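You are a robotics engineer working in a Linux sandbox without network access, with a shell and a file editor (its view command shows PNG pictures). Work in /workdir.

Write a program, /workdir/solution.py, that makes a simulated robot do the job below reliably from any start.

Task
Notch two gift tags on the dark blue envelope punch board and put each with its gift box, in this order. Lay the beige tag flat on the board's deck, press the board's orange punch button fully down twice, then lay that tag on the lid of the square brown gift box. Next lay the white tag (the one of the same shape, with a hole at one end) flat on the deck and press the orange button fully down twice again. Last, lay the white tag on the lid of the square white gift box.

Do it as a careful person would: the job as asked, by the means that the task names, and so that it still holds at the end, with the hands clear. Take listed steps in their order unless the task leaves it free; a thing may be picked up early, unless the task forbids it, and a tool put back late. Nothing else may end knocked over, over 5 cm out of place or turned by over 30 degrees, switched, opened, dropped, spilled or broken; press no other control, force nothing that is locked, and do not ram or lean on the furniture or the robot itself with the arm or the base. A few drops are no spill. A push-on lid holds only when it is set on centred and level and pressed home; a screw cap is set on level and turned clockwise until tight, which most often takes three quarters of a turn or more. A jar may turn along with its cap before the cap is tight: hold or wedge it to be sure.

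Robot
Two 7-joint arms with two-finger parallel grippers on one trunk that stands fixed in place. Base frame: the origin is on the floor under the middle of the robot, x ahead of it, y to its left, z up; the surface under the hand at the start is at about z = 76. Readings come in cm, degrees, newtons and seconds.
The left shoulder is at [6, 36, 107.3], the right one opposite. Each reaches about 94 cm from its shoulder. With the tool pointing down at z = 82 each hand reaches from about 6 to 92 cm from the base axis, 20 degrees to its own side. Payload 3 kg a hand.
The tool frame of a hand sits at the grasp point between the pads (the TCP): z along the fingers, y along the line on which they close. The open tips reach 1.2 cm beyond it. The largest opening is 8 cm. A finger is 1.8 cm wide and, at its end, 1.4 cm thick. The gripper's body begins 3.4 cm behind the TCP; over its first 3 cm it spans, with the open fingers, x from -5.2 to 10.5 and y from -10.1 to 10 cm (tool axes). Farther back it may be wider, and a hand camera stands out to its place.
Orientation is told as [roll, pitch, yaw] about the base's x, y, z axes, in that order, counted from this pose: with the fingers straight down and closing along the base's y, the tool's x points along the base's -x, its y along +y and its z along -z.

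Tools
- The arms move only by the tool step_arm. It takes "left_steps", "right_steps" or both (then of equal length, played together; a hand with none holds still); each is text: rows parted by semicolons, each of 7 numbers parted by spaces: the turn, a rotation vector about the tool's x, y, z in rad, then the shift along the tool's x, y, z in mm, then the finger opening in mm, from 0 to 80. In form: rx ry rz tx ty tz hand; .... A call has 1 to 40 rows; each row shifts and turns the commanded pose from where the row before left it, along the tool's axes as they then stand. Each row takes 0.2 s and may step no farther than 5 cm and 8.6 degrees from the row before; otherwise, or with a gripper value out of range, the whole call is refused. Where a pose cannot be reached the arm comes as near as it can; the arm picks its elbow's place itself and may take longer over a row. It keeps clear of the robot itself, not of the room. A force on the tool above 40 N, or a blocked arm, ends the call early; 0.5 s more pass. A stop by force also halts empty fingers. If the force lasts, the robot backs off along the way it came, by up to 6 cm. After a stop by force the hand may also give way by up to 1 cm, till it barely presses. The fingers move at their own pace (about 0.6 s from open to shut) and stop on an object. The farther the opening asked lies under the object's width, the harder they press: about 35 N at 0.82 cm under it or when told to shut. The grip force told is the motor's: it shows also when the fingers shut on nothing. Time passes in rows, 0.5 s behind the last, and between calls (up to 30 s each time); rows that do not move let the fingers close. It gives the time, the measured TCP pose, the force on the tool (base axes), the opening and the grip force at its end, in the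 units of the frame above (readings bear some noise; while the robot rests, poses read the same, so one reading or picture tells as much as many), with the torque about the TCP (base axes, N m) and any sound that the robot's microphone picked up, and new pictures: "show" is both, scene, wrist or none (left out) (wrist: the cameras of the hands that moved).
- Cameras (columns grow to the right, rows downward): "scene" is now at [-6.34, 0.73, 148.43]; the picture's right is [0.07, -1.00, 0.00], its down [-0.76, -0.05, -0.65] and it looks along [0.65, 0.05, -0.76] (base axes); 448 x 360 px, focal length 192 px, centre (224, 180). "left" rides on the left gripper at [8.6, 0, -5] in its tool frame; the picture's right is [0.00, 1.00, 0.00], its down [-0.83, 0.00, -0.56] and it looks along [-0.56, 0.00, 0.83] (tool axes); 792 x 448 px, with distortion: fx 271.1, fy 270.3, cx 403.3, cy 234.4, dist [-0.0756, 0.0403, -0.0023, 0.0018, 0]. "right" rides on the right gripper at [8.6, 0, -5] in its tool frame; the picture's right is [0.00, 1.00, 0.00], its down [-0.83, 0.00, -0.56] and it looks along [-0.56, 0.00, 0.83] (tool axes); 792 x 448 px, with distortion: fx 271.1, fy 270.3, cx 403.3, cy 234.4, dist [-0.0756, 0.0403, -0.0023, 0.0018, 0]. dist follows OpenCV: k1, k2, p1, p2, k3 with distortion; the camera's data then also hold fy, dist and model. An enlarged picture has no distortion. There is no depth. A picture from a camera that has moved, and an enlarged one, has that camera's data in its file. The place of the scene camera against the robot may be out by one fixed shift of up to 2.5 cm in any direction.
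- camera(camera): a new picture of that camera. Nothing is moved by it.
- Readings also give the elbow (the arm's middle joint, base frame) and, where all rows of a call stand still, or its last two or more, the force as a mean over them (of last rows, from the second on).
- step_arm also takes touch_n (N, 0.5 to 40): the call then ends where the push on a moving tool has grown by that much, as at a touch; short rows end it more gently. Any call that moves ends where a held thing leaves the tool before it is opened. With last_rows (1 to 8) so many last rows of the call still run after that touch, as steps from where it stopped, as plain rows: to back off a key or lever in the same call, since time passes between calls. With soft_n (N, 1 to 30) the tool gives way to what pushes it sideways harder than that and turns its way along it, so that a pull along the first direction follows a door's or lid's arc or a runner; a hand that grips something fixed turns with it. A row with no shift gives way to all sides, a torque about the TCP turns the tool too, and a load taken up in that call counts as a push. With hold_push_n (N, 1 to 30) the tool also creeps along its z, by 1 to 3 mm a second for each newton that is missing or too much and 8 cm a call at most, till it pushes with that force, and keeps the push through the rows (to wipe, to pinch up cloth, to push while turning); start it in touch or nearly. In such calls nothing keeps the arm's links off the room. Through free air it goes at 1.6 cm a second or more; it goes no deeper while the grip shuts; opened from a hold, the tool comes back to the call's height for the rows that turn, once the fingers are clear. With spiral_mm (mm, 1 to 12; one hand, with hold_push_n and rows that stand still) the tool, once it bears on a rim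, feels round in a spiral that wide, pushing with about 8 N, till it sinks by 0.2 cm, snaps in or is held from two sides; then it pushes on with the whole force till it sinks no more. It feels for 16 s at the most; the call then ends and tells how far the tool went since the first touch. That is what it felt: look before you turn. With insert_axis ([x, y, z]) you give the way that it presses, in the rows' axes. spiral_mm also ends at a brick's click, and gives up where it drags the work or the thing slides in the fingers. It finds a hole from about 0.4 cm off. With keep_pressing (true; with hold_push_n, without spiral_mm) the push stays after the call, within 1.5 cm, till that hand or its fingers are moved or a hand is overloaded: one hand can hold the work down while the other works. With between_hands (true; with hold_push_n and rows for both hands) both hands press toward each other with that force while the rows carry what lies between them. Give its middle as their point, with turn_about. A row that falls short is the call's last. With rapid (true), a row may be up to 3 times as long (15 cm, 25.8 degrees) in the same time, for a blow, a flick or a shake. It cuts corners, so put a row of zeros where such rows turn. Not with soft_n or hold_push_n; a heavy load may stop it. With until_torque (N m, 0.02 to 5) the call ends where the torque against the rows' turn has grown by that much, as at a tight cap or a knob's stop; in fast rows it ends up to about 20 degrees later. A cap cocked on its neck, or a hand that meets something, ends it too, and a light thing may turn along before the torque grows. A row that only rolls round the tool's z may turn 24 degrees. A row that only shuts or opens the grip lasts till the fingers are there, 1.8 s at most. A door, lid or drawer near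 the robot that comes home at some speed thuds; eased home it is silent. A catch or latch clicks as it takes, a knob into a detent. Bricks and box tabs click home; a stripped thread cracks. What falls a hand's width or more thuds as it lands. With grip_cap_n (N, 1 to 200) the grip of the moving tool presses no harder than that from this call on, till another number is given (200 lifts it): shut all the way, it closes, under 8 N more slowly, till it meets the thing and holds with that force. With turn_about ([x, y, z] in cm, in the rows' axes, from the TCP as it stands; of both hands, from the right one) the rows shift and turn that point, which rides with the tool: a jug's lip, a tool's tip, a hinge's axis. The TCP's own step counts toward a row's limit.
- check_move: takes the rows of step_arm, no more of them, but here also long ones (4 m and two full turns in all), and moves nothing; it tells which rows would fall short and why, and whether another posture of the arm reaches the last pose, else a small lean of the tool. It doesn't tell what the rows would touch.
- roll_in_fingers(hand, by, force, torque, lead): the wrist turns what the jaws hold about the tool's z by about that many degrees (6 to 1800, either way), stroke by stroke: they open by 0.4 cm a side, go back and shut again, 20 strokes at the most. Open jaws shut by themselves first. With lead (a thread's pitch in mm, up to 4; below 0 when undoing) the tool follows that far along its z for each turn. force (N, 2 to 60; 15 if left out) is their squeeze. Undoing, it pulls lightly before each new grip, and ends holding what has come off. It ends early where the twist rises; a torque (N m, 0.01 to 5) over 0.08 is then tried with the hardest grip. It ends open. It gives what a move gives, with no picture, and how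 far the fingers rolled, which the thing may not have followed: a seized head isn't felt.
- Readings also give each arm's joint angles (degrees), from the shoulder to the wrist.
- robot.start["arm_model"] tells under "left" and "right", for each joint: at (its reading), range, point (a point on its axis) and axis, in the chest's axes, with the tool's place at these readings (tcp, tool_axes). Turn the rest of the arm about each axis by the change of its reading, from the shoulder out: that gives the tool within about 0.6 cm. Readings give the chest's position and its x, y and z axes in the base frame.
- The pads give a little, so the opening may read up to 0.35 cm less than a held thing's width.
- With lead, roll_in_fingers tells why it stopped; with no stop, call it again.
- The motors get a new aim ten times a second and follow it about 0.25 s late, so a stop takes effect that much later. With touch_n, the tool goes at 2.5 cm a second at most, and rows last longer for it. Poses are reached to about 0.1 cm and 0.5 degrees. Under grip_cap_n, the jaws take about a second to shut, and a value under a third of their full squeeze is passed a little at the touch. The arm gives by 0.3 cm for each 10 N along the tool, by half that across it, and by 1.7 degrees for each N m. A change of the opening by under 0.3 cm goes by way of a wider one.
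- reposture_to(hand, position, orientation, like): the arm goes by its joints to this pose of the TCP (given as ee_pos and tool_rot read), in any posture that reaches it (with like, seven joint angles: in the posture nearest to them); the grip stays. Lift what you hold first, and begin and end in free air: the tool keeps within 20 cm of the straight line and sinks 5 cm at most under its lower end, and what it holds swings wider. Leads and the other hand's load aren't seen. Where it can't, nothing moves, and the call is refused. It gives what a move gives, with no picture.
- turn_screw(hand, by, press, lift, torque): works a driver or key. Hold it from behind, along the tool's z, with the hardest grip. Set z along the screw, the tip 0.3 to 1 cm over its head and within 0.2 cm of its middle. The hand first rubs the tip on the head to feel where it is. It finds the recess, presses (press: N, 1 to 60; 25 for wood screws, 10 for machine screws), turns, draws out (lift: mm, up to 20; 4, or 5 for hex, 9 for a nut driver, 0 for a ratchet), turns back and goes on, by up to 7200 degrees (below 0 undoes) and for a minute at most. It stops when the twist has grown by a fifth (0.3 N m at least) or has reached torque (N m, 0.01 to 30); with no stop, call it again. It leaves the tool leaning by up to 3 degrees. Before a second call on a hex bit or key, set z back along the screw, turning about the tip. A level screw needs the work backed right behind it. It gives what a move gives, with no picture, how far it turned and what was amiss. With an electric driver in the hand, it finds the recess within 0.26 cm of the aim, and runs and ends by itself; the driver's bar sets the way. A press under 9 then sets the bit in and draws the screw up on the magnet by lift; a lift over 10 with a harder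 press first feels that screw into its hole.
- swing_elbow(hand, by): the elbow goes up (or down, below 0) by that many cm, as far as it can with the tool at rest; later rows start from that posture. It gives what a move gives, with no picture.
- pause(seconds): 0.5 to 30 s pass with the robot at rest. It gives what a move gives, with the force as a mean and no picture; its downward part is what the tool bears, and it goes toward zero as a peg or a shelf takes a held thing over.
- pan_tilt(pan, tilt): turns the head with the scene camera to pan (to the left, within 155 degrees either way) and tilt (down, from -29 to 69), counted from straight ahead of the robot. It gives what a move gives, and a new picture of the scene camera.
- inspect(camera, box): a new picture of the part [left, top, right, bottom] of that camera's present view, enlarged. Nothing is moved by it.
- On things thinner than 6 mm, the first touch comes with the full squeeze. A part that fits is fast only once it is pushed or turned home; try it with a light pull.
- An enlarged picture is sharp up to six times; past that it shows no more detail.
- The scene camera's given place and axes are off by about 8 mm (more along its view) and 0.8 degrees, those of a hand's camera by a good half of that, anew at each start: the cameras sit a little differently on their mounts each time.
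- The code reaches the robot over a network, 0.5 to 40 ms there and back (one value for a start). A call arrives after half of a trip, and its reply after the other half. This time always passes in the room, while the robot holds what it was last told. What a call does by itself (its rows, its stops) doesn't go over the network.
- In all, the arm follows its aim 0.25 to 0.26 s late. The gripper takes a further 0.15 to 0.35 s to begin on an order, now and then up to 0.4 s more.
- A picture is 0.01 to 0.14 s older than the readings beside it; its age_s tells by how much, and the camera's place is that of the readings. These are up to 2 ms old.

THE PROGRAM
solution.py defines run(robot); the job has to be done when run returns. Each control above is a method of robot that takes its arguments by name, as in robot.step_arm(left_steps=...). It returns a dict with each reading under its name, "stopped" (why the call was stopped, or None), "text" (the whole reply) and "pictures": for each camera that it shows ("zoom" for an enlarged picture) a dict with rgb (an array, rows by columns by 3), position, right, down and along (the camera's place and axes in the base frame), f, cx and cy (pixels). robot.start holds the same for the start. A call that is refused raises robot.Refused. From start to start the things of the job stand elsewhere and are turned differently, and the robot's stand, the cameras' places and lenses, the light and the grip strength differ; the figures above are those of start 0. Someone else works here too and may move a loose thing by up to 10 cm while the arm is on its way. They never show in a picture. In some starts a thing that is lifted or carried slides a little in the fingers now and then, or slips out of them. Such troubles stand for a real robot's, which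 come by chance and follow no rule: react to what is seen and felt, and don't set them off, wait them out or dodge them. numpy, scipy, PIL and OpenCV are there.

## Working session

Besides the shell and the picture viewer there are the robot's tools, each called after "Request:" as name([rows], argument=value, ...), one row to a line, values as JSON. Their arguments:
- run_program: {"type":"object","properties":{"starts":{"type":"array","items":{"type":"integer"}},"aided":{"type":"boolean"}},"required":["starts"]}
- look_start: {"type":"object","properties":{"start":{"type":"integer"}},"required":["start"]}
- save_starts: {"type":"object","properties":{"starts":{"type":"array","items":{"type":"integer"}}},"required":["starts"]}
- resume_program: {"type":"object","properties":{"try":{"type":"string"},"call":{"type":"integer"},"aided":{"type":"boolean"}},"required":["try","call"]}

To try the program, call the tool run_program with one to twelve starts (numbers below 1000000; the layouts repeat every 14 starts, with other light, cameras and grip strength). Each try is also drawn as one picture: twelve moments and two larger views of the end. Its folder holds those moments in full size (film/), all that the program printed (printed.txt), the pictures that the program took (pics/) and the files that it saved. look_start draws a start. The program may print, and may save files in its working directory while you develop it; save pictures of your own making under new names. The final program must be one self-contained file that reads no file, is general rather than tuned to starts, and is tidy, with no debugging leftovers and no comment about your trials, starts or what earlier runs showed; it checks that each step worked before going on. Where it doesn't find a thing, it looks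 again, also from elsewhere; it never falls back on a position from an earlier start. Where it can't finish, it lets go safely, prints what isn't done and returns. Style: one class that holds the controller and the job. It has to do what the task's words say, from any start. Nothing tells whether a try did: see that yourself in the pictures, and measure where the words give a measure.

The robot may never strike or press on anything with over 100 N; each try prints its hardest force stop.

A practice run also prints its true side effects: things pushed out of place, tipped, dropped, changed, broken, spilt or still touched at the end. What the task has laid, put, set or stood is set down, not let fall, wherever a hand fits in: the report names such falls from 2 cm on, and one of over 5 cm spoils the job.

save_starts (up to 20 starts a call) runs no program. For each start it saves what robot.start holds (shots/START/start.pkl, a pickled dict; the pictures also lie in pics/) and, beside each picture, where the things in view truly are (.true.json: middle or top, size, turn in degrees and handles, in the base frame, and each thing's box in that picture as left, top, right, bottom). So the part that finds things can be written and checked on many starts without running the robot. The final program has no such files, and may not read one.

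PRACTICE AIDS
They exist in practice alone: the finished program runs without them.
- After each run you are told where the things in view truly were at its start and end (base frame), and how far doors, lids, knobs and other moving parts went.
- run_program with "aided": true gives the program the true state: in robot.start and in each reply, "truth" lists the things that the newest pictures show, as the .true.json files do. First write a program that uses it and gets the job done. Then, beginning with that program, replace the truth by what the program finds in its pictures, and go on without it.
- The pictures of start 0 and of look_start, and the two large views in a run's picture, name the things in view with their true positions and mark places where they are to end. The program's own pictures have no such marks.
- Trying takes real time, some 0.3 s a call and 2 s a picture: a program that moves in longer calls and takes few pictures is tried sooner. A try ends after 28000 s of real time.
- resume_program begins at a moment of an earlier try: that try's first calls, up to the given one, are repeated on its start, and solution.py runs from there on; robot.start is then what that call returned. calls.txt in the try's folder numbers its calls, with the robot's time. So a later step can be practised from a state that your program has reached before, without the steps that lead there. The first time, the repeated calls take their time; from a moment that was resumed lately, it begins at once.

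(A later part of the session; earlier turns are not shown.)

View /workdir/runs/002_start0/film.png

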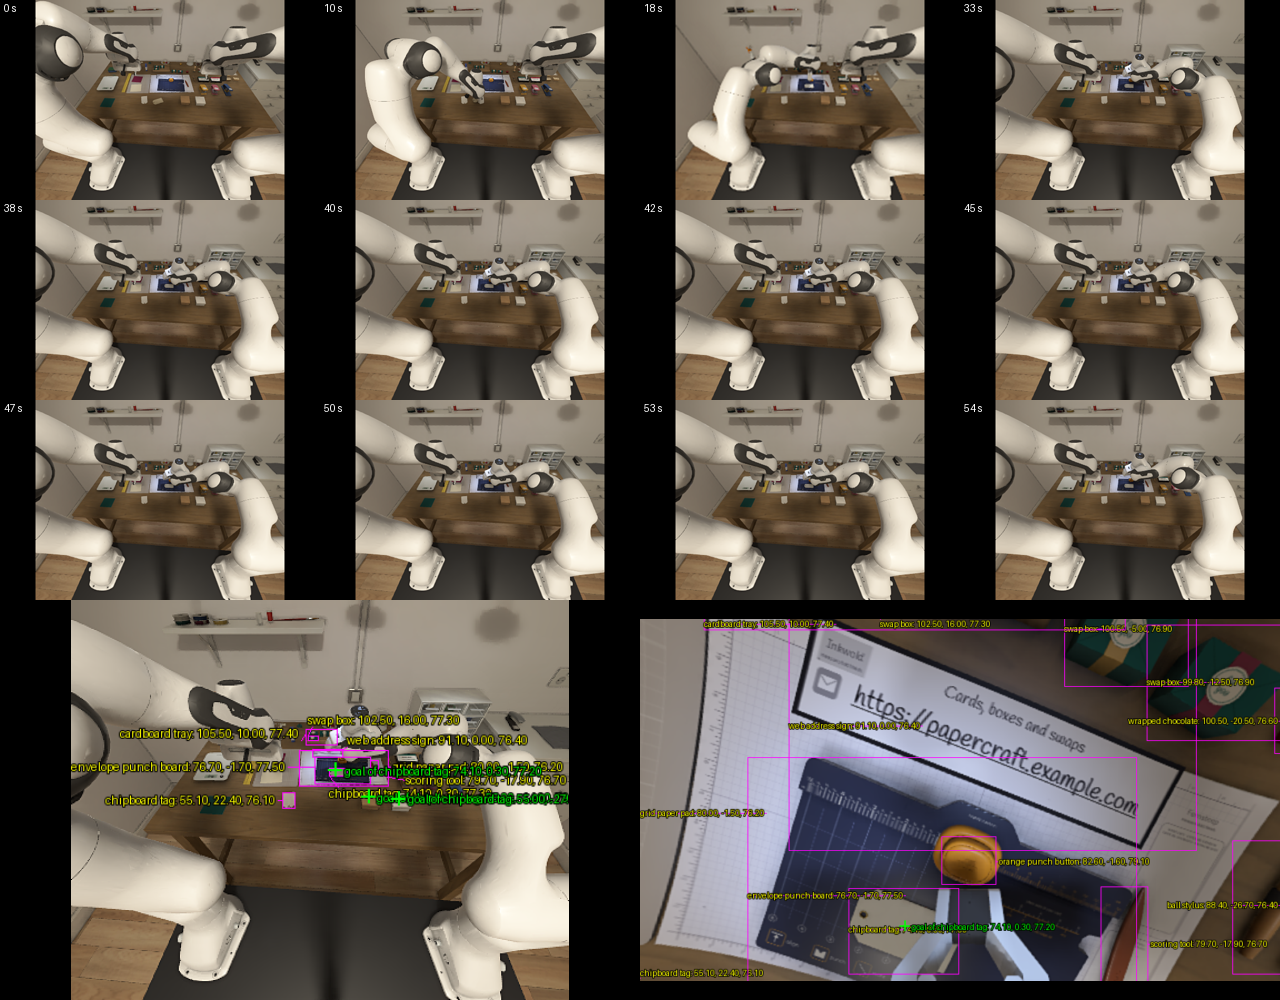

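```bash
cd /workdir; head -3 runs/002_start0/printed.txt | cut -c1-100; grep -n "check\|reach" runs/002_start0/printed.txt | cut -c1-900 | head -5; sed -n 2p runs/002_start0/printed.txt | cut -c1-1500; grep dict_keys runs/002_start0/printed.txt; ls runs/002_start0/pics/*.png | grep -v scene | xargs -n1 basename | tr '\n' ' '; cat > mont.py <<'E'
import sys,cv2,numpy as np
out,cols,scale=sys.argv[1],int(sys.argv[2]),float(sys.argv[3])
ims=[]
for f in sys.argv[4:]:
    im=cv2.imread(f)
    if ('left' in f or 'right' in f) and 'pics' in f: im=im[::-1,::-1]
    im=cv2.resize(im,None,fx=scale,fy=scale,interpolation=cv2.INTER_AREA)
    cv2.putText(im,'/'.join(f.split('/')[-3::2])[:-4],(5,15),0,0.5,(0,255,255),1);ims.append(im)
h=max(i.shape[0] for i in ims);w=max(i.shape[1] for i in ims)
rows=-(-len(ims)//cols);M=np.zeros((rows*h,cols*w,3),np.uint8)
for k,i in enumerate(ims):M[k//cols*h:k//cols*h+i.shape[0],k%cols*w:k%cols*w+i.shape[1]]=i
cv2.imwrite(out,M)
E
P=runs/002_start0/pics; python3 mont.py v/m.png 2 1 $P/002_left.png $P/003_left.png $P/008_left.png $P/009_left.png $P/012_left.png $P/014_right.png
```

```text
[{'name': 'chipboard tag', 'centre': [54.1, 9.9, 76.1], 'size': [9.0, 5.4, 0.2], 'yaw': 116.0, 'tilt
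{'stopped': None, 'text': 'left hand would fall short: row 1 (row 1: the arm is stretched; short by 
1  left t 2.2 [54.06, 9.99, 89.96] [0.0, 0.2, -64.0] F [0.5, 0.7, -1.2] T [-0.01, 0.03, 0.0] w 8.01 
2:{'stopped': None, 'text': 'left hand would fall short: row 1 (row 1: the arm is stretched; short by 12.4 cm and 0.0 degrees; no clear posture reaches the last pose from here)', 'left hand would fall short': 'row 1 (row 1: the arm is stretched; short by 12.4 cm and 0.0 degrees; no clear posture reaches the last pose from here)', 'truth': [{'name': 'chipboard tag', 'centre': [54.1, 9.9, 76.1], 'size': [9.0, 5.4, 0.2], 'yaw': 116.0, 'tilt': 0, 'foot_top_z': [76.0, 76.2]}, {'name': 'punch board deck', 'top': [74.0, 0.3, 77.2], 'size': [22.0, 12.4], 'yaw': -90.0}, {'name': 'orange punch button', 'centre': [82.5, -1.7, 79.1], 'moves': 'slides', 'axis': [0.0, 0.0, -1.0], 'now': -0.0, 'shut_open': [0.0, 0.8]}, {'name': 'brown gift box lid', 'top': [55.0, -14.0, 79.7], 'size': [6.8, 6.8], 'yaw': -90.0}, {'name': 'chipboard tag', 'centre': [55.1, 22.4, 76.1], 'size': [9.0, 5.4, 0.2], 'yaw': -168
{'stopped': None, 'text': 'left hand would fall short: row 1 (row 1: the arm is stretched; short by 12.4 cm and 0.0 degrees; no clear posture reaches the last pose from here)', 'left hand would fall short': 'row 1 (row 1: the arm is stretched; short by 12.4 cm and 0.0 degrees; no clear posture reaches the last pose from here)', 'truth': [{'name': 'chipboard tag', 'centre': [54.1, 9.9, 76.1], 'size': [9.0, 5.4, 0.2], 'yaw': 116.0, 'tilt': 0, 'foot_top_z': [76.0, 76.2]}, {'name': 'punch board deck', 'top': [74.0, 0.3, 77.2], 'size': [22.0, 12.4], 'yaw': -90.0}, {'name': 'orange punch button', 'centre': [82.5, -1.7, 79.1], 'moves': 'slides', 'axis': [0.0, 0.0, -1.0], 'now': -0.0, 'shut_open':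 [0.0, 0.8]}, {'name': 'brown gift box lid', 'top': [55.0, -14.0, 79.7], 'size': [6.8, 6.8], 'yaw': -90.0}, {'name': 'chipboard tag', 'centre': [55.1, 22.4, 76.1], 'size': [9.0, 5.4, 0.2], 'yaw': -168.0, 'tilt': 0, 'foot_top_z': [76.0, 76.2]}, {'name': 'white gift box lid', 'top': [55.0, -27.0, 79.7], 'size': [6.8, 6.8], 'yaw': -90.0}, {'name': 'card square', 'centre': [70.4, 33.5, 76.3], 'corners': [[76.3, 29.0, 76.3], [75.0, 39.4, 76.3], [64.6, 38.1, 76.3], [65.9, 27.7, 76.3]], 'top_z': 76.3}, {'name': 'gift box lid', 'centre': [55.0, -27.0, 78.9], 'size': [7.6, 7.6, 1.6], 'yaw': -90.0, 'tilt': 0, 'foot_top_z': [78.1, 79.7]}, {'name': 'gift box', 'centre': [55.0, -27.0, 77.7], 'size': [7.0, 7.0, 3.5], 'yaw': -90.0, 'tilt': 0, 'foot_top_z': [76.0, 79.5]}, {'name': 'craft mat', 'centre': [78
head pan, tilt: [4.2, 49.2] dict_keys(['stopped', 'text', 't', 'left_ee_pos', 'left_tool_rot', 'left_force', 'left_torque', 'left_width', 'left_grasp_force', 'left_joint angles', 'left_elbow', 'right_ee_pos', 'right_tool_rot', 'right_force', 'right_torque', 'right_width', 'right_grasp_force', 'right_joint angles', 'right_elbow', "left joints allow a turn about the tool's z of", 'chest position', 'chest axes', 'head pan, tilt', 'truth', 'pictures'])
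000_left.png 000_right.png 002_left.png 003_left.png 004_left.png 007_left.png 008_left.png 009_left.png 010_left.png 011_left.png 012_left.png 014_left.png 015_right.png 019_right.png 020_right.png 021_right.png 036_right.png [ WARN:0@0.127] global loadsave.cpp:275 findDecoder imread_('runs/002_start0/pics/014_right.png'): can't open/read file: check file path/integrity
Traceback (most recent call last):
  File "/workdir/mont.py", line 6, in <module>
    if ('left' in f or 'right' in f) and 'pics' in f: im=im[::-1,::-1]
                                                         ~~^^^^^^^^^^^
TypeError: 'NoneType' object is not subscriptable
```

View /workdir/v/m.png

```text
The path /workdir/v/m.png does not exist. Please provide a valid path.
```

```bash
cd /workdir; P=runs/002_start0/pics; python3 mont.py v/m.png 2 1 $P/002_left.png $P/003_left.png $P/008_left.png $P/009_left.png $P/012_left.png $P/015_right.png
```

```text
(no output)
```

View /workdir/v/m.png

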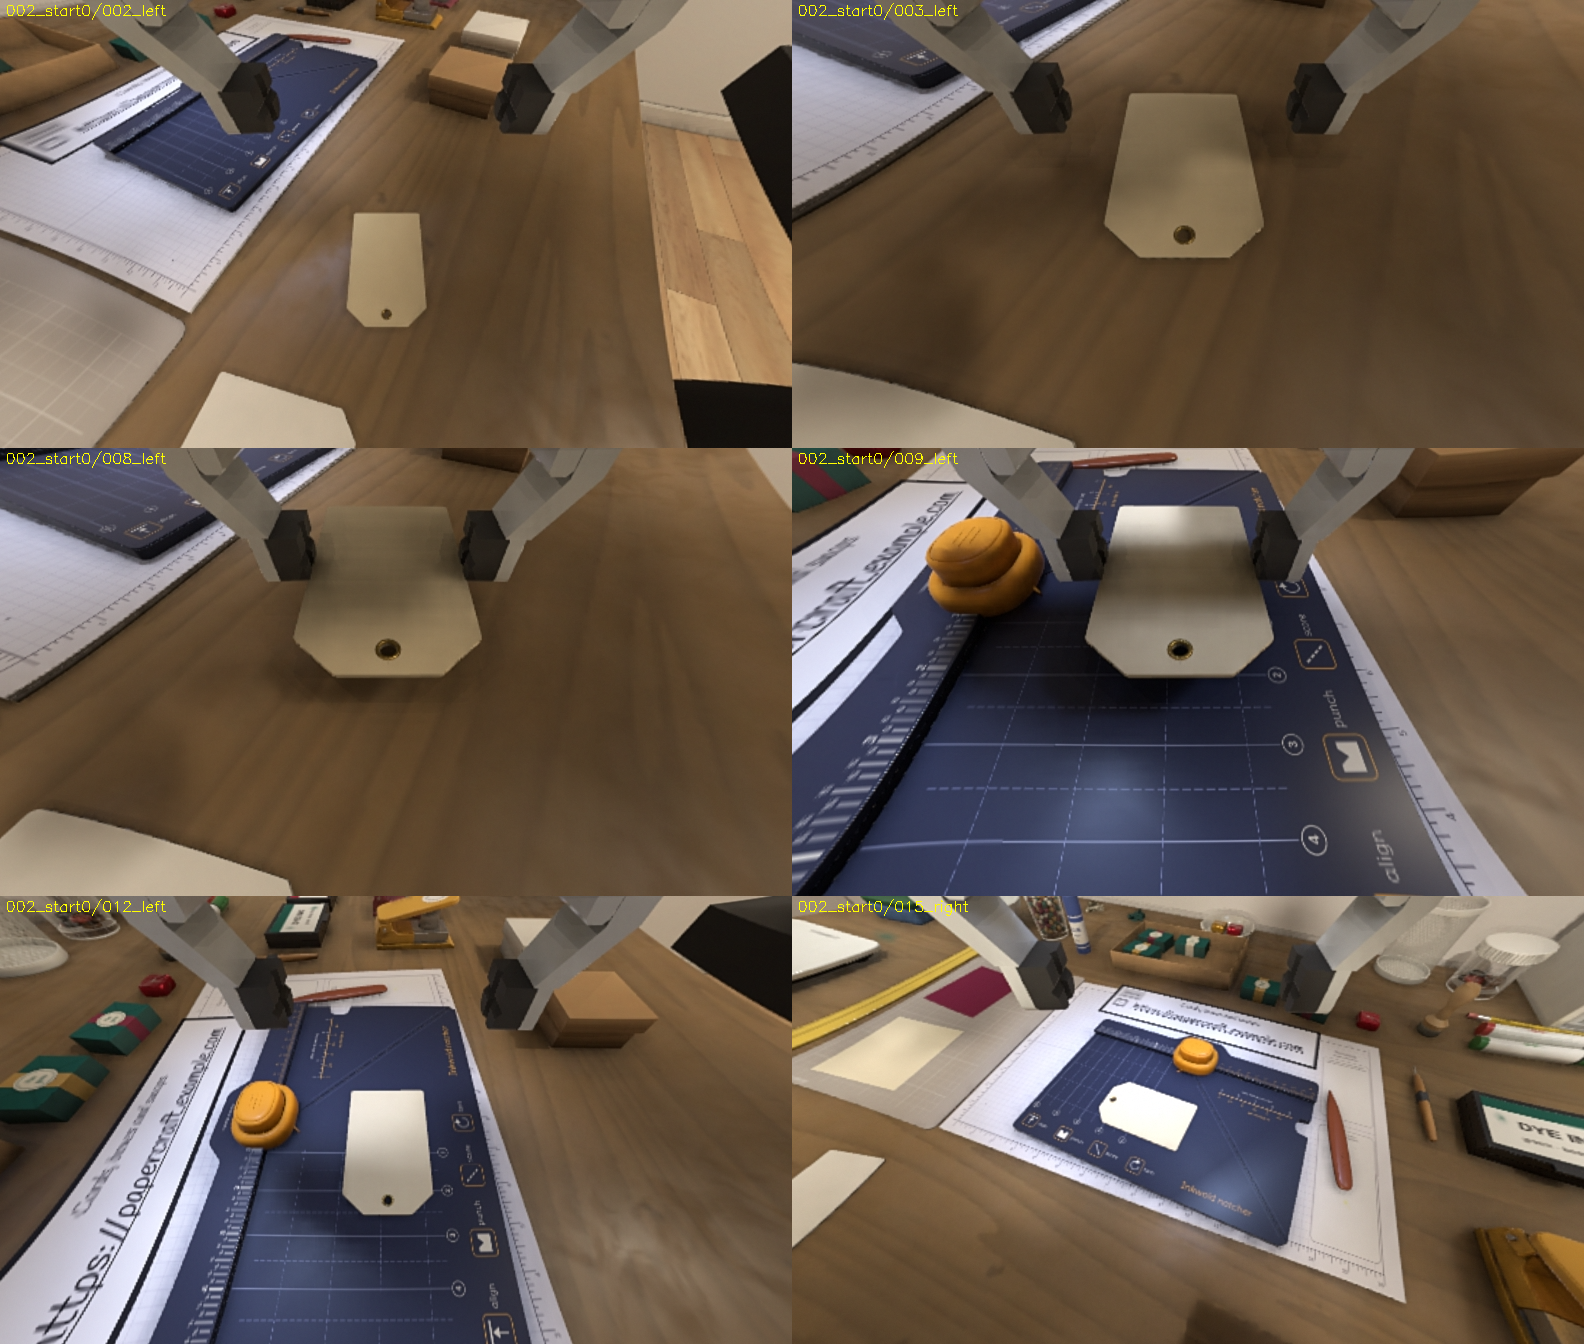

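```bash
cd /workdir; cat > aided.py <<'E'
import numpy as np, cv2, pickle
from scipy.spatial.transform import Rotation as Rot
np.set_printoptions(precision=2,suppress=True)
R0=np.diag([-1.,1,-1]); SIDE={'left':1,'right':-1}; OTHER={'left':'right','right':'left'}
def unit(a): return np.array([np.cos(np.radians(a)),np.sin(np.radians(a)),0])
def wrap(a,c,p=360): return (a-c+p/2)%p-p/2+c
def ori(yaw,tilt=(0,0,0)):
    return Rot.from_rotvec(tilt).as_matrix()@Rot.from_euler('z',yaw,degrees=True).as_matrix()@R0
class B:
    def __init__(s,robot):
        s.r=robot;s.st=dict(robot.start);s.open={'left':80,'right':80};s.n=0;s.log=[];s.T={};s.tags=[]
        s.learn(robot.start)
    def learn(s,r):
        for t in r.get('truth',[]):
            if t['name']=='chipboard tag':
                c=np.array(t['centre'])
                if len(s.tags)<2 and all(np.linalg.norm(c-x['centre'])>1 for x in s.tags): s.tags.append(t)
                else:
                    k=int(np.argmin([np.linalg.norm(c-x['centre']) for x in s.tags]))
                    if s.tags[k]['centre']!=t['centre']:print('      tag',k,t['centre'],t['yaw'],t['tilt'])
                    s.tags[k]=t
            else:
                o=s.T.get(t['name'])
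                if o and 'top' in t and o['top']!=t['top']:print('      MOVED',t)
                s.T[t['name']]=t
    def pos(s,h): return np.array(s.st[h+'_ee_pos'],float)
    def rot(s,h): return Rot.from_euler('xyz',s.st[h+'_tool_rot'],degrees=True).as_matrix()@R0
    def bearing(s,h,p): return np.degrees(np.arctan2(p[1]-36*SIDE[h],p[0]-6))
    def att(s,h):
        R=s.rot(h);ax=np.cross([0,0,-1],R[:,2]);n=np.linalg.norm(ax)
        tilt=ax/max(n,1e-9)*np.arctan2(n,-R[2,2])
        f=Rot.from_rotvec(-tilt).as_matrix()@R
        return wrap(np.degrees(np.arctan2(-f[1,0],-f[0,0])),s.bearing(h,s.pos(h))-45*SIDE[h]),tilt
    def rows(s,h,p1,yaw=None,tilt=(0,0,0),step=4,n=None):
        p=s.pos(h);y0,t0=s.att(h)
        if yaw is None:yaw=y0
        tilt=np.array(tilt,float)
        n=n or max(1,int(np.ceil(max(np.linalg.norm(p1-p)/step,np.hypot(yaw-y0,np.degrees(np.linalg.norm(tilt-t0)))/7.5))))
        Rs=[ori(y0+(yaw-y0)*i/n,t0+(tilt-t0)*i/n) for i in range(n+1)]
        return [[*Rot.from_matrix(a.T@b).as_rotvec(),*(a.T@(p1-p)/n*10),s.open[h]] for a,b in zip(Rs,Rs[1:])]
    def send(s,h,rows,tag='',**k):
        txt=';'.join(' '.join('%.5f'%v for v in r) for r in rows)
        r=s.r.step_arm(**{h+'_steps':txt},**k)
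        s.st.update(r);s.n+=1
        extra=[l for l in r['text'].split('\n') if not l.startswith(('left_','right_','t:','chest','head','left joints','right joints','stopped'))]
        print(s.n,tag,h,'t',r['t'],r[h+'_ee_pos'],r[h+'_tool_rot'],'F',r[h+'_force'],'w',r[h+'_width'],r[h+'_grasp_force'],'el',r[h+'_elbow'][2],(r['stopped'] or '')[:110],extra or '')
        s.learn(r)
        return r
    def go(s,h,p,yaw=None,tilt=(0,0,0),step=4,tag='',**k):
        return s.send(h,s.rows(h,np.array(p,float),yaw,tilt,step),tag,**k)
    def shift(s,h,d,step=1,still=0,tag='',**k):
        n=int(np.ceil(np.linalg.norm(d)/step))
        return s.send(h,[[0,0,0,*(s.rot(h).T@d*10/n),s.open[h]]]*n+[[0]*6+[s.open[h]]]*still,tag,**k)
    def grip(s,h,mm,**k):
        s.open[h]=mm
        return s.send(h,[[0]*6+[mm]],'grip',**k)
    def snap(s,h,name):
        r=s.r.camera(camera=h);s.learn(r)
        s.log.append(dict(name=name,hand=h,pic=r['pictures'][h],truth=r['truth'],pos=s.pos(h),rot=s.rot(h),width=s.st[h+'_width'],T=dict(s.T),tags=list(s.tags)))
    def slack(s,h,p,tilt=(0,0,0)):
        z=Rot.from_rotvec(tilt).apply([0,0,-1]);d=p-20.7*z-np.array([6,36*SIDE[h],107.3]);a=d@z
        return 71.9-np.hypot(np.linalg.norm(d-a*z)-8.8,a)
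    def park(s,h):
        p=s.pos(h);y,t=s.att(h)
        if p[2]<88: s.go(h,[p[0],p[1],88],y,t)
        s.open[h]=80
        s.go(h,[38,38*SIDE[h],104],0,tag='park')
    def pick(s,h,k):
        for a in range(4):
            t=s.tags[k];c=np.array(t['centre']);yaw=wrap(t['yaw'],s.bearing(h,c)-20*SIDE[h],180)
            s.open[h]=80
            s.go(h,c+[0,0,14],yaw,tag='hover');s.snap(h,'taghover')
            if np.linalg.norm(c-s.tags[k]['centre'])>0.5:continue
            s.open[h]=66
            s.go(h,c+[0,0,4],yaw,tag='low');s.snap(h,'taglow')
            if np.linalg.norm(c-s.tags[k]['centre'])>0.5:s.shift(h,[0,0,8],4);continue
            s.go(h,c+[0,0,0.5],yaw,step=0.25,touch_n=3,tag='touch')
            s.grip(h,0)
            s.shift(h,[0,0,1.5],0.5,tag='lift');s.snap(h,'held')
            if s.st[h+'_width']>4:return True
            s.grip(h,80);s.shift(h,[0,0,8],4)
    def move_tag(s,h,k,name):
        for a in range(3):
            if not s.pick(h,k):return
            p=s.pos(h)
            if name=='deck':
                c=np.array(s.T['punch board deck']['top'])+[0,0,1.2]
                while min(s.slack(x,c) for x in SIDE)<1.2:c[0]-=0.1
                yaw=-90*SIDE[h]
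            else:
                c=np.array(s.T[name]['top'])+[0,0,1.2];yaw=0
            s.go(h,[p[0],p[1],81.7],step=1)
            if name!='deck':
                s.go(h,np.r_[(c+6*unit(yaw))[:2],81.7],yaw,step=2,tag='carry');s.snap(h,'lid6')
                if s.st[h+'_width']>4: s.go(h,np.r_[(c+3*unit(yaw))[:2],81.7],yaw,step=2,tag='carry');s.snap(h,'lid3')
                c=np.array(s.T[name]['top'])+[0,0,1.2]
            if s.st[h+'_width']>4: s.go(h,[c[0],c[1],81.7],yaw,step=2,tag='carry');s.snap(h,'over_'+name[:4])
            if s.st[h+'_width']>4:
                s.go(h,c-[0,0,0.7],yaw,step=0.25,touch_n=3,tag='touch')
            ok=s.st[h+'_width']>4
            s.grip(h,66)
            s.shift(h,[0,0,2],1);s.open[h]=80;s.shift(h,[0,0,10],4);s.snap(h,'laid_'+name[:4] if ok else 'lost')
            if ok:return True
            s.snap(OTHER[h],'lostother')
    def press(s):
        b=np.array(s.T['orange punch button']['centre'])+[0,0,0.6]
        h=max(SIDE,key=lambda x:s.slack(x,b));be=s.bearing(h,b)
        s.park(OTHER[h])
        s.go(h,b-14*unit(be)+[0,0,16],be,tag='board');s.snap(h,'board')
        ax=np.cross([0,0,-1],unit(be))
        lean=next((l for l in range(0,46) if s.slack(h,b+[0,0,0.5],ax*np.radians(l))>1.2),45)
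        tilt=ax*np.radians(lean);yaw=be-180*SIDE[h] if lean>10 else be
        print('lean',lean)
        s.open[h]=0
        s.go(h,b-14*unit(be)+[0,0,14],yaw,tilt)
        z=ori(yaw,tilt)[:,2];x=np.cross(z,ax);x*=-np.sign(x[2])
        tcp=b-1.2*z-(0.9*x if lean>3 else 0)
        s.go(h,tcp+[0,0,6],yaw,tilt);s.snap(h,'button6')
        s.go(h,tcp+[0,0,2],yaw,tilt);s.snap(h,'button2')
        for i in range(2):
            s.shift(h,[0,0,-3],0.2,touch_n=2,tag='touch')
            d=np.array([0,0,-1])-0.15*unit(be)
            s.shift(h,d*1.2,0.3,2)
            for j in range(6):
                r=s.shift(h,d*0.25,0.3,2);print('      now',s.T['orange punch button']['now'])
                if r[h+'_force'][2]>19:break
            s.shift(h,-d*(1.2+0.25*(j+1))+[0,0,1.0],0.6,1)
        s.go(h,b-10*unit(be)+[0,0,12],yaw,tilt)
        s.park(h)
def run(robot):
    b=B(robot)
    try:
        for h in SIDE:
            b.go(h,[40,18*SIDE[h],108],0)
        for h in SIDE:b.snap(h,'survey')
        for k,name in enumerate(('brown gift box lid','white gift box lid')):
            b.park('right')
            b.move_tag('left',k,'deck')
            b.press()
            b.park('left')
            c=np.array(b.T[name]['top'])
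            b.go('right',c+[0,0,14],0);b.snap('right','box')
            b.move_tag('right',k,name)
        b.go('right',[45,-18,100],0);b.snap('right','end')
    finally:
        pickle.dump(b.log,open('log.pkl','wb'))
E
cp aided.py solution.py; python3 -c "
import json
for s in range(14):
    print(s,[t['centre'][:2] for t in json.load(open(f'shots/{s}/pics/000_scene.true.json'))['things'] if 'tag' in t['name']])"
```

```text
0 [[54.1, 9.9], [55.1, 22.4]]
1 [[42.7, 6.6], [52.0, 30.2]]
2 [[56.5, 12.5], [56.8, 22.5]]
3 [[52.0, 12.7], [61.3, 23.6]]
4 [[40.4, 7.8], [53.2, 12.6]]
5 [[51.2, -1.4], [60.2, 7.2]]
6 [[48.3, 0.1], [52.2, 19.5]]
7 [[47.0, -3.1], [49.5, 10.6]]
8 [[46.1, 2.4], [57.3, 8.8]]
9 [[45.4, -7.3], [53.0, 12.6]]
10 [[65.7, 2.6], [51.9, 4.7]]
11 [[54.6, 1.9], [46.1, 9.6]]
12 [[53.2, 6.1], [41.0, 8.4]]
13 [[45.4, -4.4], [44.0, 18.2]]
```

Request:
run_program(starts=[10,2,1], aided=true)

```text
start 10: the program ran to its end; ended at 190 s after 138 calls; force stops 0; side effects: none; picture: runs/003_start10/film.png
truly, at the start (base frame, cm): chipboard tag middle [65.7, 2.6, 76.1], turned -77.0 degrees; punch board deck top [79.0, 0.3, 77.2], turned -90.0 degrees; orange punch button middle [87.5, -1.7, 79.1], slid to -0.0 (shut 0.0, open 0.8); brown gift box lid top [60.0, -14.0, 79.7], turned -90.0 degrees; chipboard tag middle [51.9, 4.7, 76.1], turned -111.0 degrees; white gift box lid top [60.0, -27.0, 79.7], turned -90.0 degrees; gift box lid middle [60.0, -14.0, 78.9], turned -90.0 degrees; gift box lid middle [60.0, -27.0, 78.9], turned -90.0 degrees; gift box middle [60.0, -14.0, 77.7], turned -90.0 degrees; gift box middle [60.0, -27.0, 77.7], turned -90.0 degrees; card square middle [75.4, 33.5, 76.3]; craft mat middle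 [83.1, 31.5, 76.1], turned -86.0 degrees; circle punch lever middle [74.7, -32.6, 80.2], turned to -0.0 degrees (shut 0.0, open 7.0); circle punch middle [75.3, -32.5, 77.5], turned -86.0 degrees; card square middle [89.4, 35.1, 76.3]; envelope punch board middle [81.6, -1.8, 77.5], turned -90.0 degrees
truly, at the end (base frame, cm): chipboard tag middle [59.8, -27.1, 79.8], turned 180.0 degrees; punch board deck top [79.0, 0.3, 77.2], turned -90.0 degrees; orange punch button middle [87.4, -1.7, 79.1], slid to -0.0 (shut 0.0, open 0.8); brown gift box lid top [60.0, -14.0, 79.7], turned -90.0 degrees; chipboard tag middle [76.1, 0.3, 77.3], turned -90.0 degrees; white gift box lid top [60.0, -27.0, 79.7], turned -90.0 degrees; gift box lid middle [60.0, -14.0, 78.9], turned -90.0 degrees; gift box lid middle [60.0, -27.0, 78.9], turned -90.0 degrees; gift box middle [60.0, -14.0, 77.7], turned -90.0 degrees; gift box middle [60.0, -27.0, 77.7], turned -90.0 degrees; card square middle [55.0, 55.0, 76.0]; circle punch lever middle [74.7, -32.6, 80.2], turned to -0.0 degrees (shut 0.0, open 7.0); circle punch middle [75.3, -32.5, 77.5], turned -86.0 degrees; heart punch lever middle [75.4, -43.5, 80.3], turned to -0.0 degrees (shut 0.0, open 7.0)
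truly, parts that move: orange punch button slides from 0 (shut) to 8 (open) mm: -0 at the start, -0 to 8 on the way, -0 at the end; circle punch lever turns from 0 (shut) to 7 (open) degrees: -0 at the start, -0 to -0 on the way, -0 at the end; heart punch lever turns from 0 (shut) to 7 (open) degrees: -0 at the start, -0 to -0 on the way, -0 at the end; flower embosser lever turns from 0 (shut) to 7 (open) degrees: -0 at the start, -0 to -0 on the way, -0 at the end
ight t 159.2 [87.61, -1.68, 82.13] [0.2, 37.2, -157.2] F [0.3, 0.3, -0.2] w 0.01 21.1 el 104.73  
86  right t 160.6 [78.21, -5.61, 91.71] [0.1, 37.3, -157.1] F [-0.6, -0.4, -0.7] w 0.01 21.1 el 120.96  
87 park right t 166.8 [38.06, -38.04, 104.25] [-0.1, 0.1, -0.2] F [0.1, -0.4, -0.2] w 7.95 0.0 el 131.05  
88 park left t 168.2 [37.87, 38.01, 104.01] [0.1, 0.0, 0.1] F [-0.8, 0.2, 0.0] w 7.97 0.0 el 136.38  
89  right t 170.2 [60.02, -27.0, 93.68] [0.0, 0.2, -0.1] F [0.1, -1.0, -0.1] w 7.95 0.0 el 135.4  
90 hover right t 171.6 [60.0, -13.91, 93.94] [-0.2, 0.0, -0.2] F [-0.4, -0.1, -0.7] w 7.95 0.0 el 133.75  
91 low right t 172.8 [60.02, -14.13, 83.76] [0.2, -0.2, 0.5] F [0.1, -1.3, -1.0] w 6.55 0.0 el 129.08  
92 touch right t 175.9 [60.22, -13.9, 80.93] [0.1, -0.2, 0.0] F [0.2, 0.2, 1.0] w 6.55 0.1 el 127.23 stopped in row 13 (right hand): the force on the tool changed by as much as was asked; the commanded pose now  
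93 grip right t 177.5 [60.22, -13.91, 80.94] [0.1, -0.2, 0.0] F [0.4, 0.0, 0.2] w 5.3 27.4 el 127.47  
      tag 1 [60.1, -13.9, 79.8] -180.0 0
94 lift right t 178.6 [60.22, -13.89, 82.39] [0.1, -0.2, 0.0] F [0.2, 0.4, -0.5] w 5.3 26.6 el 127.91  
      tag 1 [60.1, -13.9, 81.3] -180.0 0
95  right t 179.4 [60.22, -13.91, 81.82] [0.2, 0.3, 0.1] F [-0.1, -0.2, -0.3] w 5.3 27.0 el 127.45  
      tag 1 [60.1, -13.9, 80.7] -180.0 0
96 carry right t 181.5 [66.02, -27.11, 81.7] [0.1, -0.1, -0.3] F [0.6, 1.1, 0.1] w 5.3 27.1 el 126.13  
      tag 1 [65.9, -27.1, 80.6] 180.0 0
97 carry right t 182.4 [62.99, -26.9, 81.65] [-0.4, 0.0, 0.1] F [0.5, 1.0, -0.6] w 5.3 26.8 el 127.95  
      tag 1 [62.8, -26.9, 80.5] -180.0 1
98 carry right t 183.4 [60.1, -27.06, 81.72] [0.0, -0.1, 0.2] F [0.1, 0.3, -0.2] w 5.3 27.1 el 129.39  
      tag 1 [59.9, -27.1, 80.6] -180.0 0
99 touch right t 185.1 [59.95, -26.97, 80.91] [0.0, 0.0, 0.2] F [-0.2, 0.8, 0.8] w 5.3 27.4 el 128.89 stopped in row 6 (right hand): the force on the tool changed by as much as was asked; the commanded pose now l 
      tag 1 [59.8, -27.0, 79.8] -180.0 0
100 grip right t 186.2 [59.97, -26.96, 80.92] [0.0, 0.0, -0.1] F [0.1, 0.2, 3.3] w 6.6 0.1 el 128.89  
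      tag 1 [59.8, -27.1, 79.8] 180.0 0
101  right t 187.2 [59.92, -27.02, 82.82] [0.0, 0.0, -0.2] F [0.4, 0.2, 0.2] w 6.59 0.0 el 130.28  
102  right t 188.3 [59.9, -26.97, 92.88] [0.0, -0.1, -0.1] F [0.5, -0.9, 0.1] w 7.98 0.0 el 135.0  
103  right t 190.0 [45.03, -18.05, 100.03] [-0.2, 0.0, 0.0] F [0.5, 0.2, -0.1] w 7.98 0.1 el 138.15

start 2: the program ran to its end; ended at 193 s after 143 calls; force stops 0; side effects: none; picture: runs/003_start2/film.png
truly, at the start (base frame, cm): chipboard tag middle [56.5, 12.5, 76.1], turned 67.0 degrees; punch board deck top [79.0, 5.3, 77.2], turned -90.0 degrees; brown gift box lid top [60.0, -9.0, 79.7], turned -90.0 degrees; chipboard tag middle [56.8, 22.5, 76.1], turned 173.0 degrees; white gift box lid top [60.0, -22.0, 79.7], turned -90.0 degrees; gift box lid middle [60.0, -22.0, 78.9], turned -90.0 degrees; gift box lid middle [60.0, -9.0, 78.9], turned -90.0 degrees; gift box middle [60.0, -22.0, 77.7], turned -90.0 degrees; gift box middle [60.0, -9.0, 77.7], turned -90.0 degrees; circle punch lever middle [74.7, -27.6, 80.2], turned to -0.0 degrees (shut 0.0, open 7.0); circle punch middle [75.3, -27.5, 77.5], turned -86.0 degrees; card square middle [75.4, 38.5, 76.3]; heart punch lever middle [75.4, -38.5, 80.3], turned to -0.0 degrees (shut 0.0, open 7.0); scoring tool middle [84.7, -13.0, 76.7], turned 13.0 degrees; card square middle [55.0, 60.0, 76.0]; heart punch middle [75.8, -38.5, 77.5], turned -95.0 degrees
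truly, at the end (base frame, cm): chipboard tag middle [60.1, -9.1, 79.8], turned 0.0 degrees; punch board deck top [79.0, 5.4, 77.2], turned -90.0 degrees; orange punch button middle [87.5, 3.4, 79.1], slid to -0.0 (shut 0.0, open 0.8); brown gift box lid top [60.0, -9.0, 79.7], turned -90.0 degrees; chipboard tag middle [60.1, -21.8, 79.8], turned 0.0 degrees; white gift box lid top [60.0, -22.0, 79.7], turned -90.0 degrees; gift box lid middle [60.0, -22.0, 78.9], turned -90.0 degrees; gift box lid middle [60.0, -9.0, 78.9], turned -90.0 degrees; gift box middle [60.0, -22.0, 77.7], turned -90.0 degrees; gift box middle [60.0, -9.0, 77.7], turned -90.0 degrees; circle punch lever middle [74.7, -27.6, 80.2], turned to -0.0 degrees (shut 0.0, open 7.0); card square middle [55.0, 60.0, 76.0]; circle punch middle [75.3, -27.5, 77.5], turned -86.0 degrees; heart punch middle [75.8, -38.5, 77.5], turned -95.0 degrees
truly, parts that move: circle punch lever turns from 0 (shut) to 7 (open) degrees: -0 at the start, -0 to -0 on the way, -0 at the end; heart punch lever turns from 0 (shut) to 7 (open) degrees: -0 at the start, -0 to -0 on the way, -0 at the end; orange punch button slides from 0 (shut) to 8 (open) mm: -0 at the start, -0 to 8 on the way, -0 at the end; flower embosser lever turns from 0 (shut) to 7 (open) degrees: -0 at the start, -0 to -0 on the way, -0 at the end
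9, 5.48, 78.41] [-0.1, -0.1, 90.0] F [-0.1, 0.1, 0.6] w 6.61 0.1 el 110.34 stopped in row 13 (right hand): the force on the tool changed by as much as was asked; the commanded pose now  
96 grip right t 179.1 [73.11, 5.48, 78.46] [0.4, -0.1, 90.0] F [-0.4, 0.6, 1.2] w 5.32 29.0 el 110.17  
      tag 1 [73.1, 5.6, 77.3] 90.0 0
97 lift right t 180.2 [73.18, 5.5, 80.04] [0.4, -0.1, 90.0] F [-0.1, -0.7, -0.1] w 5.32 29.1 el 111.16  
      tag 1 [73.2, 5.7, 78.9] 90.0 0
98  right t 181.1 [73.13, 5.55, 81.52] [-0.1, -0.1, 90.0] F [0.0, -0.2, -0.4] w 5.32 28.8 el 112.68  
      tag 1 [73.1, 5.7, 80.4] 90.0 0
99 carry right t 184.6 [66.22, -22.15, 81.91] [-0.3, -0.2, 0.4] F [0.4, 0.8, 0.2] w 5.32 28.9 el 129.26  
      tag 0 [66.4, -22.1, 80.7] 0.0 0
      tag 0 [60.1, -9.1, 79.8] 0.0 0
      tag 0 [66.4, -22.1, 80.8] 0.0 0
100 carry right t 185.6 [62.84, -22.01, 81.79] [0.2, 0.1, -0.1] F [-0.5, -0.2, 0.1] w 5.32 29.0 el 130.43  
      tag 0 [60.1, -9.1, 79.8] 0.0 0
      tag 0 [63.0, -22.0, 80.7] 0.0 0
      tag 0 [60.1, -9.1, 79.8] 0.0 0
      tag 0 [63.0, -22.0, 80.7] 0.0 0
101 carry right t 186.5 [60.25, -22.06, 81.77] [-0.3, 0.0, -0.1] F [-0.1, 0.0, -0.9] w 5.32 28.3 el 131.97  
      tag 0 [60.1, -9.1, 79.8] 0.0 0
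      tag 0 [60.4, -22.1, 80.6] 0.0 0
      tag 0 [60.1, -9.1, 79.8] 0.0 0
      tag 0 [60.4, -22.1, 80.6] 0.0 0
102 touch right t 188.1 [59.9, -21.82, 80.94] [-0.2, 0.0, -0.1] F [0.2, -0.6, 0.4] w 5.32 29.2 el 131.65 stopped in row 5 (right hand): the force on the tool changed by as much as was asked; the commanded pose now l 
      tag 0 [60.1, -9.1, 79.8] 0.0 0
      tag 0 [60.1, -21.8, 79.8] 0.0 0
103 grip right t 189.2 [59.9, -21.81, 80.95] [-0.2, 0.0, -0.1] F [-0.3, -0.2, 1.2] w 6.6 0.0 el 131.88  
      tag 0 [60.1, -9.1, 79.8] 0.0 0
      tag 0 [60.1, -21.8, 79.8] 0.0 0
104  right t 190.1 [59.92, -21.9, 82.94] [-0.2, 0.0, -0.1] F [0.6, 0.1, -0.8] w 6.6 0.0 el 132.64  
      tag 0 [60.1, -9.1, 79.8] 0.0 0
      tag 0 [60.1, -21.8, 79.8] 0.0 0
105  right t 191.2 [60.01, -21.76, 93.11] [-0.2, -0.1, -0.1] F [-0.4, -0.9, -0.6] w 7.97 0.1 el 136.22  
      tag 0 [60.1, -9.1, 79.8] 0.0 0
      tag 0 [60.1, -21.8, 79.8] 0.0 0
      tag 0 [60.1, -9.1, 79.8] 0.0 0
      tag 0 [60.1, -21.8, 79.8] 0.0 0
106  right t 192.7 [44.82, -18.34, 99.64] [0.3, -0.1, -0.2] F [0.7, -0.5, -0.9] w 7.97 0.1 el 139.92  
      tag 0 [60.1, -9.1, 79.8] 0.0 0
      tag 0 [60.1, -21.8, 79.8] 0.0 0
      tag 0 [60.1, -9.1, 79.8] 0.0 0
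      tag 0 [60.1, -21.8, 79.8] 0.0 0

start 1: the program crashed; ended at 160 s after 119 calls; force stops 0; side effects: none; picture: runs/003_start1/film.png
truly, at the start (base frame, cm): chipboard tag middle [42.7, 6.6, 76.1], turned -31.0 degrees; punch board deck top [69.0, 0.3, 77.2], turned -90.0 degrees; orange punch button middle [77.5, -1.7, 79.1], slid to -0.0 (shut 0.0, open 0.8); brown gift box lid top [50.0, -14.0, 79.7], turned -90.0 degrees; chipboard tag middle [52.0, 30.2, 76.1], turned 107.0 degrees; white gift box lid top [50.0, -27.0, 79.7], turned -90.0 degrees; gift box lid middle [50.0, -14.0, 78.9], turned -90.0 degrees; circle punch lever middle [64.7, -32.6, 80.2], turned to -0.0 degrees (shut 0.0, open 7.0); gift box lid middle [50.0, -27.0, 78.9], turned -90.0 degrees; gift box middle [50.0, -14.0, 77.7], turned -90.0 degrees; gift box middle [50.0, -27.0, 77.7], turned -90.0 degrees; scoring tool middle [74.7, -17.9, 76.7], turned 13.0 degrees; circle punch middle [65.4, -32.5, 77.5], turned -86.0 degrees; envelope punch board middle [71.6, -1.8, 77.5], turned -90.0 degrees; heart punch lever middle [65.4, -43.4, 80.3], turned to -0.0 degrees (shut 0.0, open 7.0); card square middle [65.4, 33.6, 76.3]
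truly, at the end (base frame, cm): chipboard tag middle [49.9, -14.0, 79.8], turned -180.0 degrees; punch board deck top [68.9, 0.3, 77.2], turned -90.0 degrees; orange punch button middle [77.4, -1.7, 79.1], slid to -0.0 (shut 0.0, open 0.8); brown gift box lid top [50.0, -13.9, 79.7], turned -90.0 degrees; chipboard tag middle [68.7, 0.4, 77.3], turned 90.0 degrees; card square middle [65.4, 33.6, 76.3]; craft mat middle [73.1, 31.5, 76.1], turned -86.0 degrees; ruler middle [74.0, 45.5, 76.1], turned 2.0 degrees; card square middle [45.0, 55.0, 76.0]; card square middle [79.4, 35.1, 76.3]; envelope punch board middle [71.5, -1.8, 77.5], turned -90.0 degrees; grid paper pad middle [74.9, -1.5, 76.2], turned -86.0 degrees; kitchen scale middle [70.0, 64.0, 76.9], turned -86.0 degrees; gift box lid middle [50.0, -13.9, 78.9], turned -90.0 degrees
truly, parts that move: orange punch button slides from 0 (shut) to 8 (open) mm: -0 at the start, -0 to 8 on the way, -0 at the end; circle punch lever turns from 0 (shut) to 7 (open) degrees: -0 at the start, -0 to -0 on the way, -0 at the end; heart punch lever turns from 0 (shut) to 7 (open) degrees: -0 at the start, -0 to -0 on the way, -0 at the end; flower embosser lever turns from 0 (shut) to 7 (open) degrees: -0 at the start, -0 to -0 on the way, -0 at the end; kitchen scale tare button slides from 0 (shut) to 2 (open) mm: -0 at the start, -0 to -0 on the way, -0 at the end
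-0.3, -0.4, 0.3] F [0.0, 0.4, 0.2] w 8.03 0.1 el 136.22  
      tag 0 [49.9, -14.0, 79.8] -180.0 0
      tag 0 [68.7, 0.4, 77.3] 90.0 0
86 park left t 151.8 [37.91, 38.01, 104.01] [0.0, 0.1, -0.3] F [-1.0, -0.1, -0.3] w 7.98 0.1 el 136.6  
      tag 0 [49.9, -14.0, 79.8] -180.0 0
      tag 0 [68.7, 0.4, 77.3] 90.0 0
87  right t 153.3 [49.88, -26.88, 93.78] [-0.1, 0.4, 0.3] F [0.2, -0.6, 1.4] w 8.03 0.1 el 139.55  
      tag 0 [49.9, -14.0, 79.8] -180.0 0
      tag 0 [68.7, 0.4, 77.3] 90.0 0
      tag 0 [49.9, -14.0, 79.8] -180.0 0
      tag 0 [68.7, 0.4, 77.3] 90.0 0
88 hover right t 158.5 [52.47, 28.21, 94.93] [-0.2, -0.1, 102.8] F [-0.4, 1.1, 0.3] w 8.03 0.1 el 115.27  ['right hand out of reach, approached as far as the arm can: row 15 (row 15: the arm would meet the other arm; short by 1.9 cm and 4.0 degrees)']
      tag 0 [49.9, -14.0, 79.8] -180.0 0
      tag 0 [68.7, 0.4, 77.3] 90.0 0
      tag 0 [49.9, -14.0, 79.8] -180.0 0
      tag 0 [68.7, 0.4, 77.3] 90.0 0
89 low right t 160.3 [52.44, 28.85, 91.63] [-0.1, -0.2, 104.3] F [-0.9, 0.8, 0.1] w 6.59 0.0 el 111.21  ['right hand out of reach, approached as far as the arm can: row 2 (row 2: the arm would meet the other arm; short by 3.5 cm and 1.0 degrees)']
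      tag 0 [49.9, -14.0, 79.8] -180.0 0
      tag 0 [68.7, 0.4, 77.3] 90.0 0
      tag 0 [49.9, -14.0, 79.8] -180.0 0
      tag 0 [68.7, 0.4, 77.3] 90.0 0
Traceback (most recent call last):
  File "solution.py", line 143, in run
    b.move_tag('right',k,name)
    ~~~~~~~~~~^^^^^^^^^^^^^^^^
  File "solution.py", line 84, in move_tag
    if not s.pick(h,k):return
           ~~~~~~^^^^^
  File "solution.py", line 77, in pick
    s.go(h,c+[0,0,0.5],yaw,step=0.25,touch_n=3,tag='touch')
    ~~~~^^^^^^^^^^^^^^^^^^^^^^^^^^^^^^^^^^^^^^^^^^^^^^^^^^^
  File "solution.py", line 50, in go
    return s.send(h,s.rows(h,np.array(p,float),yaw,tilt,step),tag,**k)
           ~~~~~~^^^^^^^^^^^^^^^^^^^^^^^^^^^^^^^^^^^^^^^^^^^^^^^^^^^^^
  File "solution.py", line 43, in send
    r=s.r.step_arm(**{h+'_steps':txt},**k)
Refused: the rows must be a list of 1 to 40 entries
```

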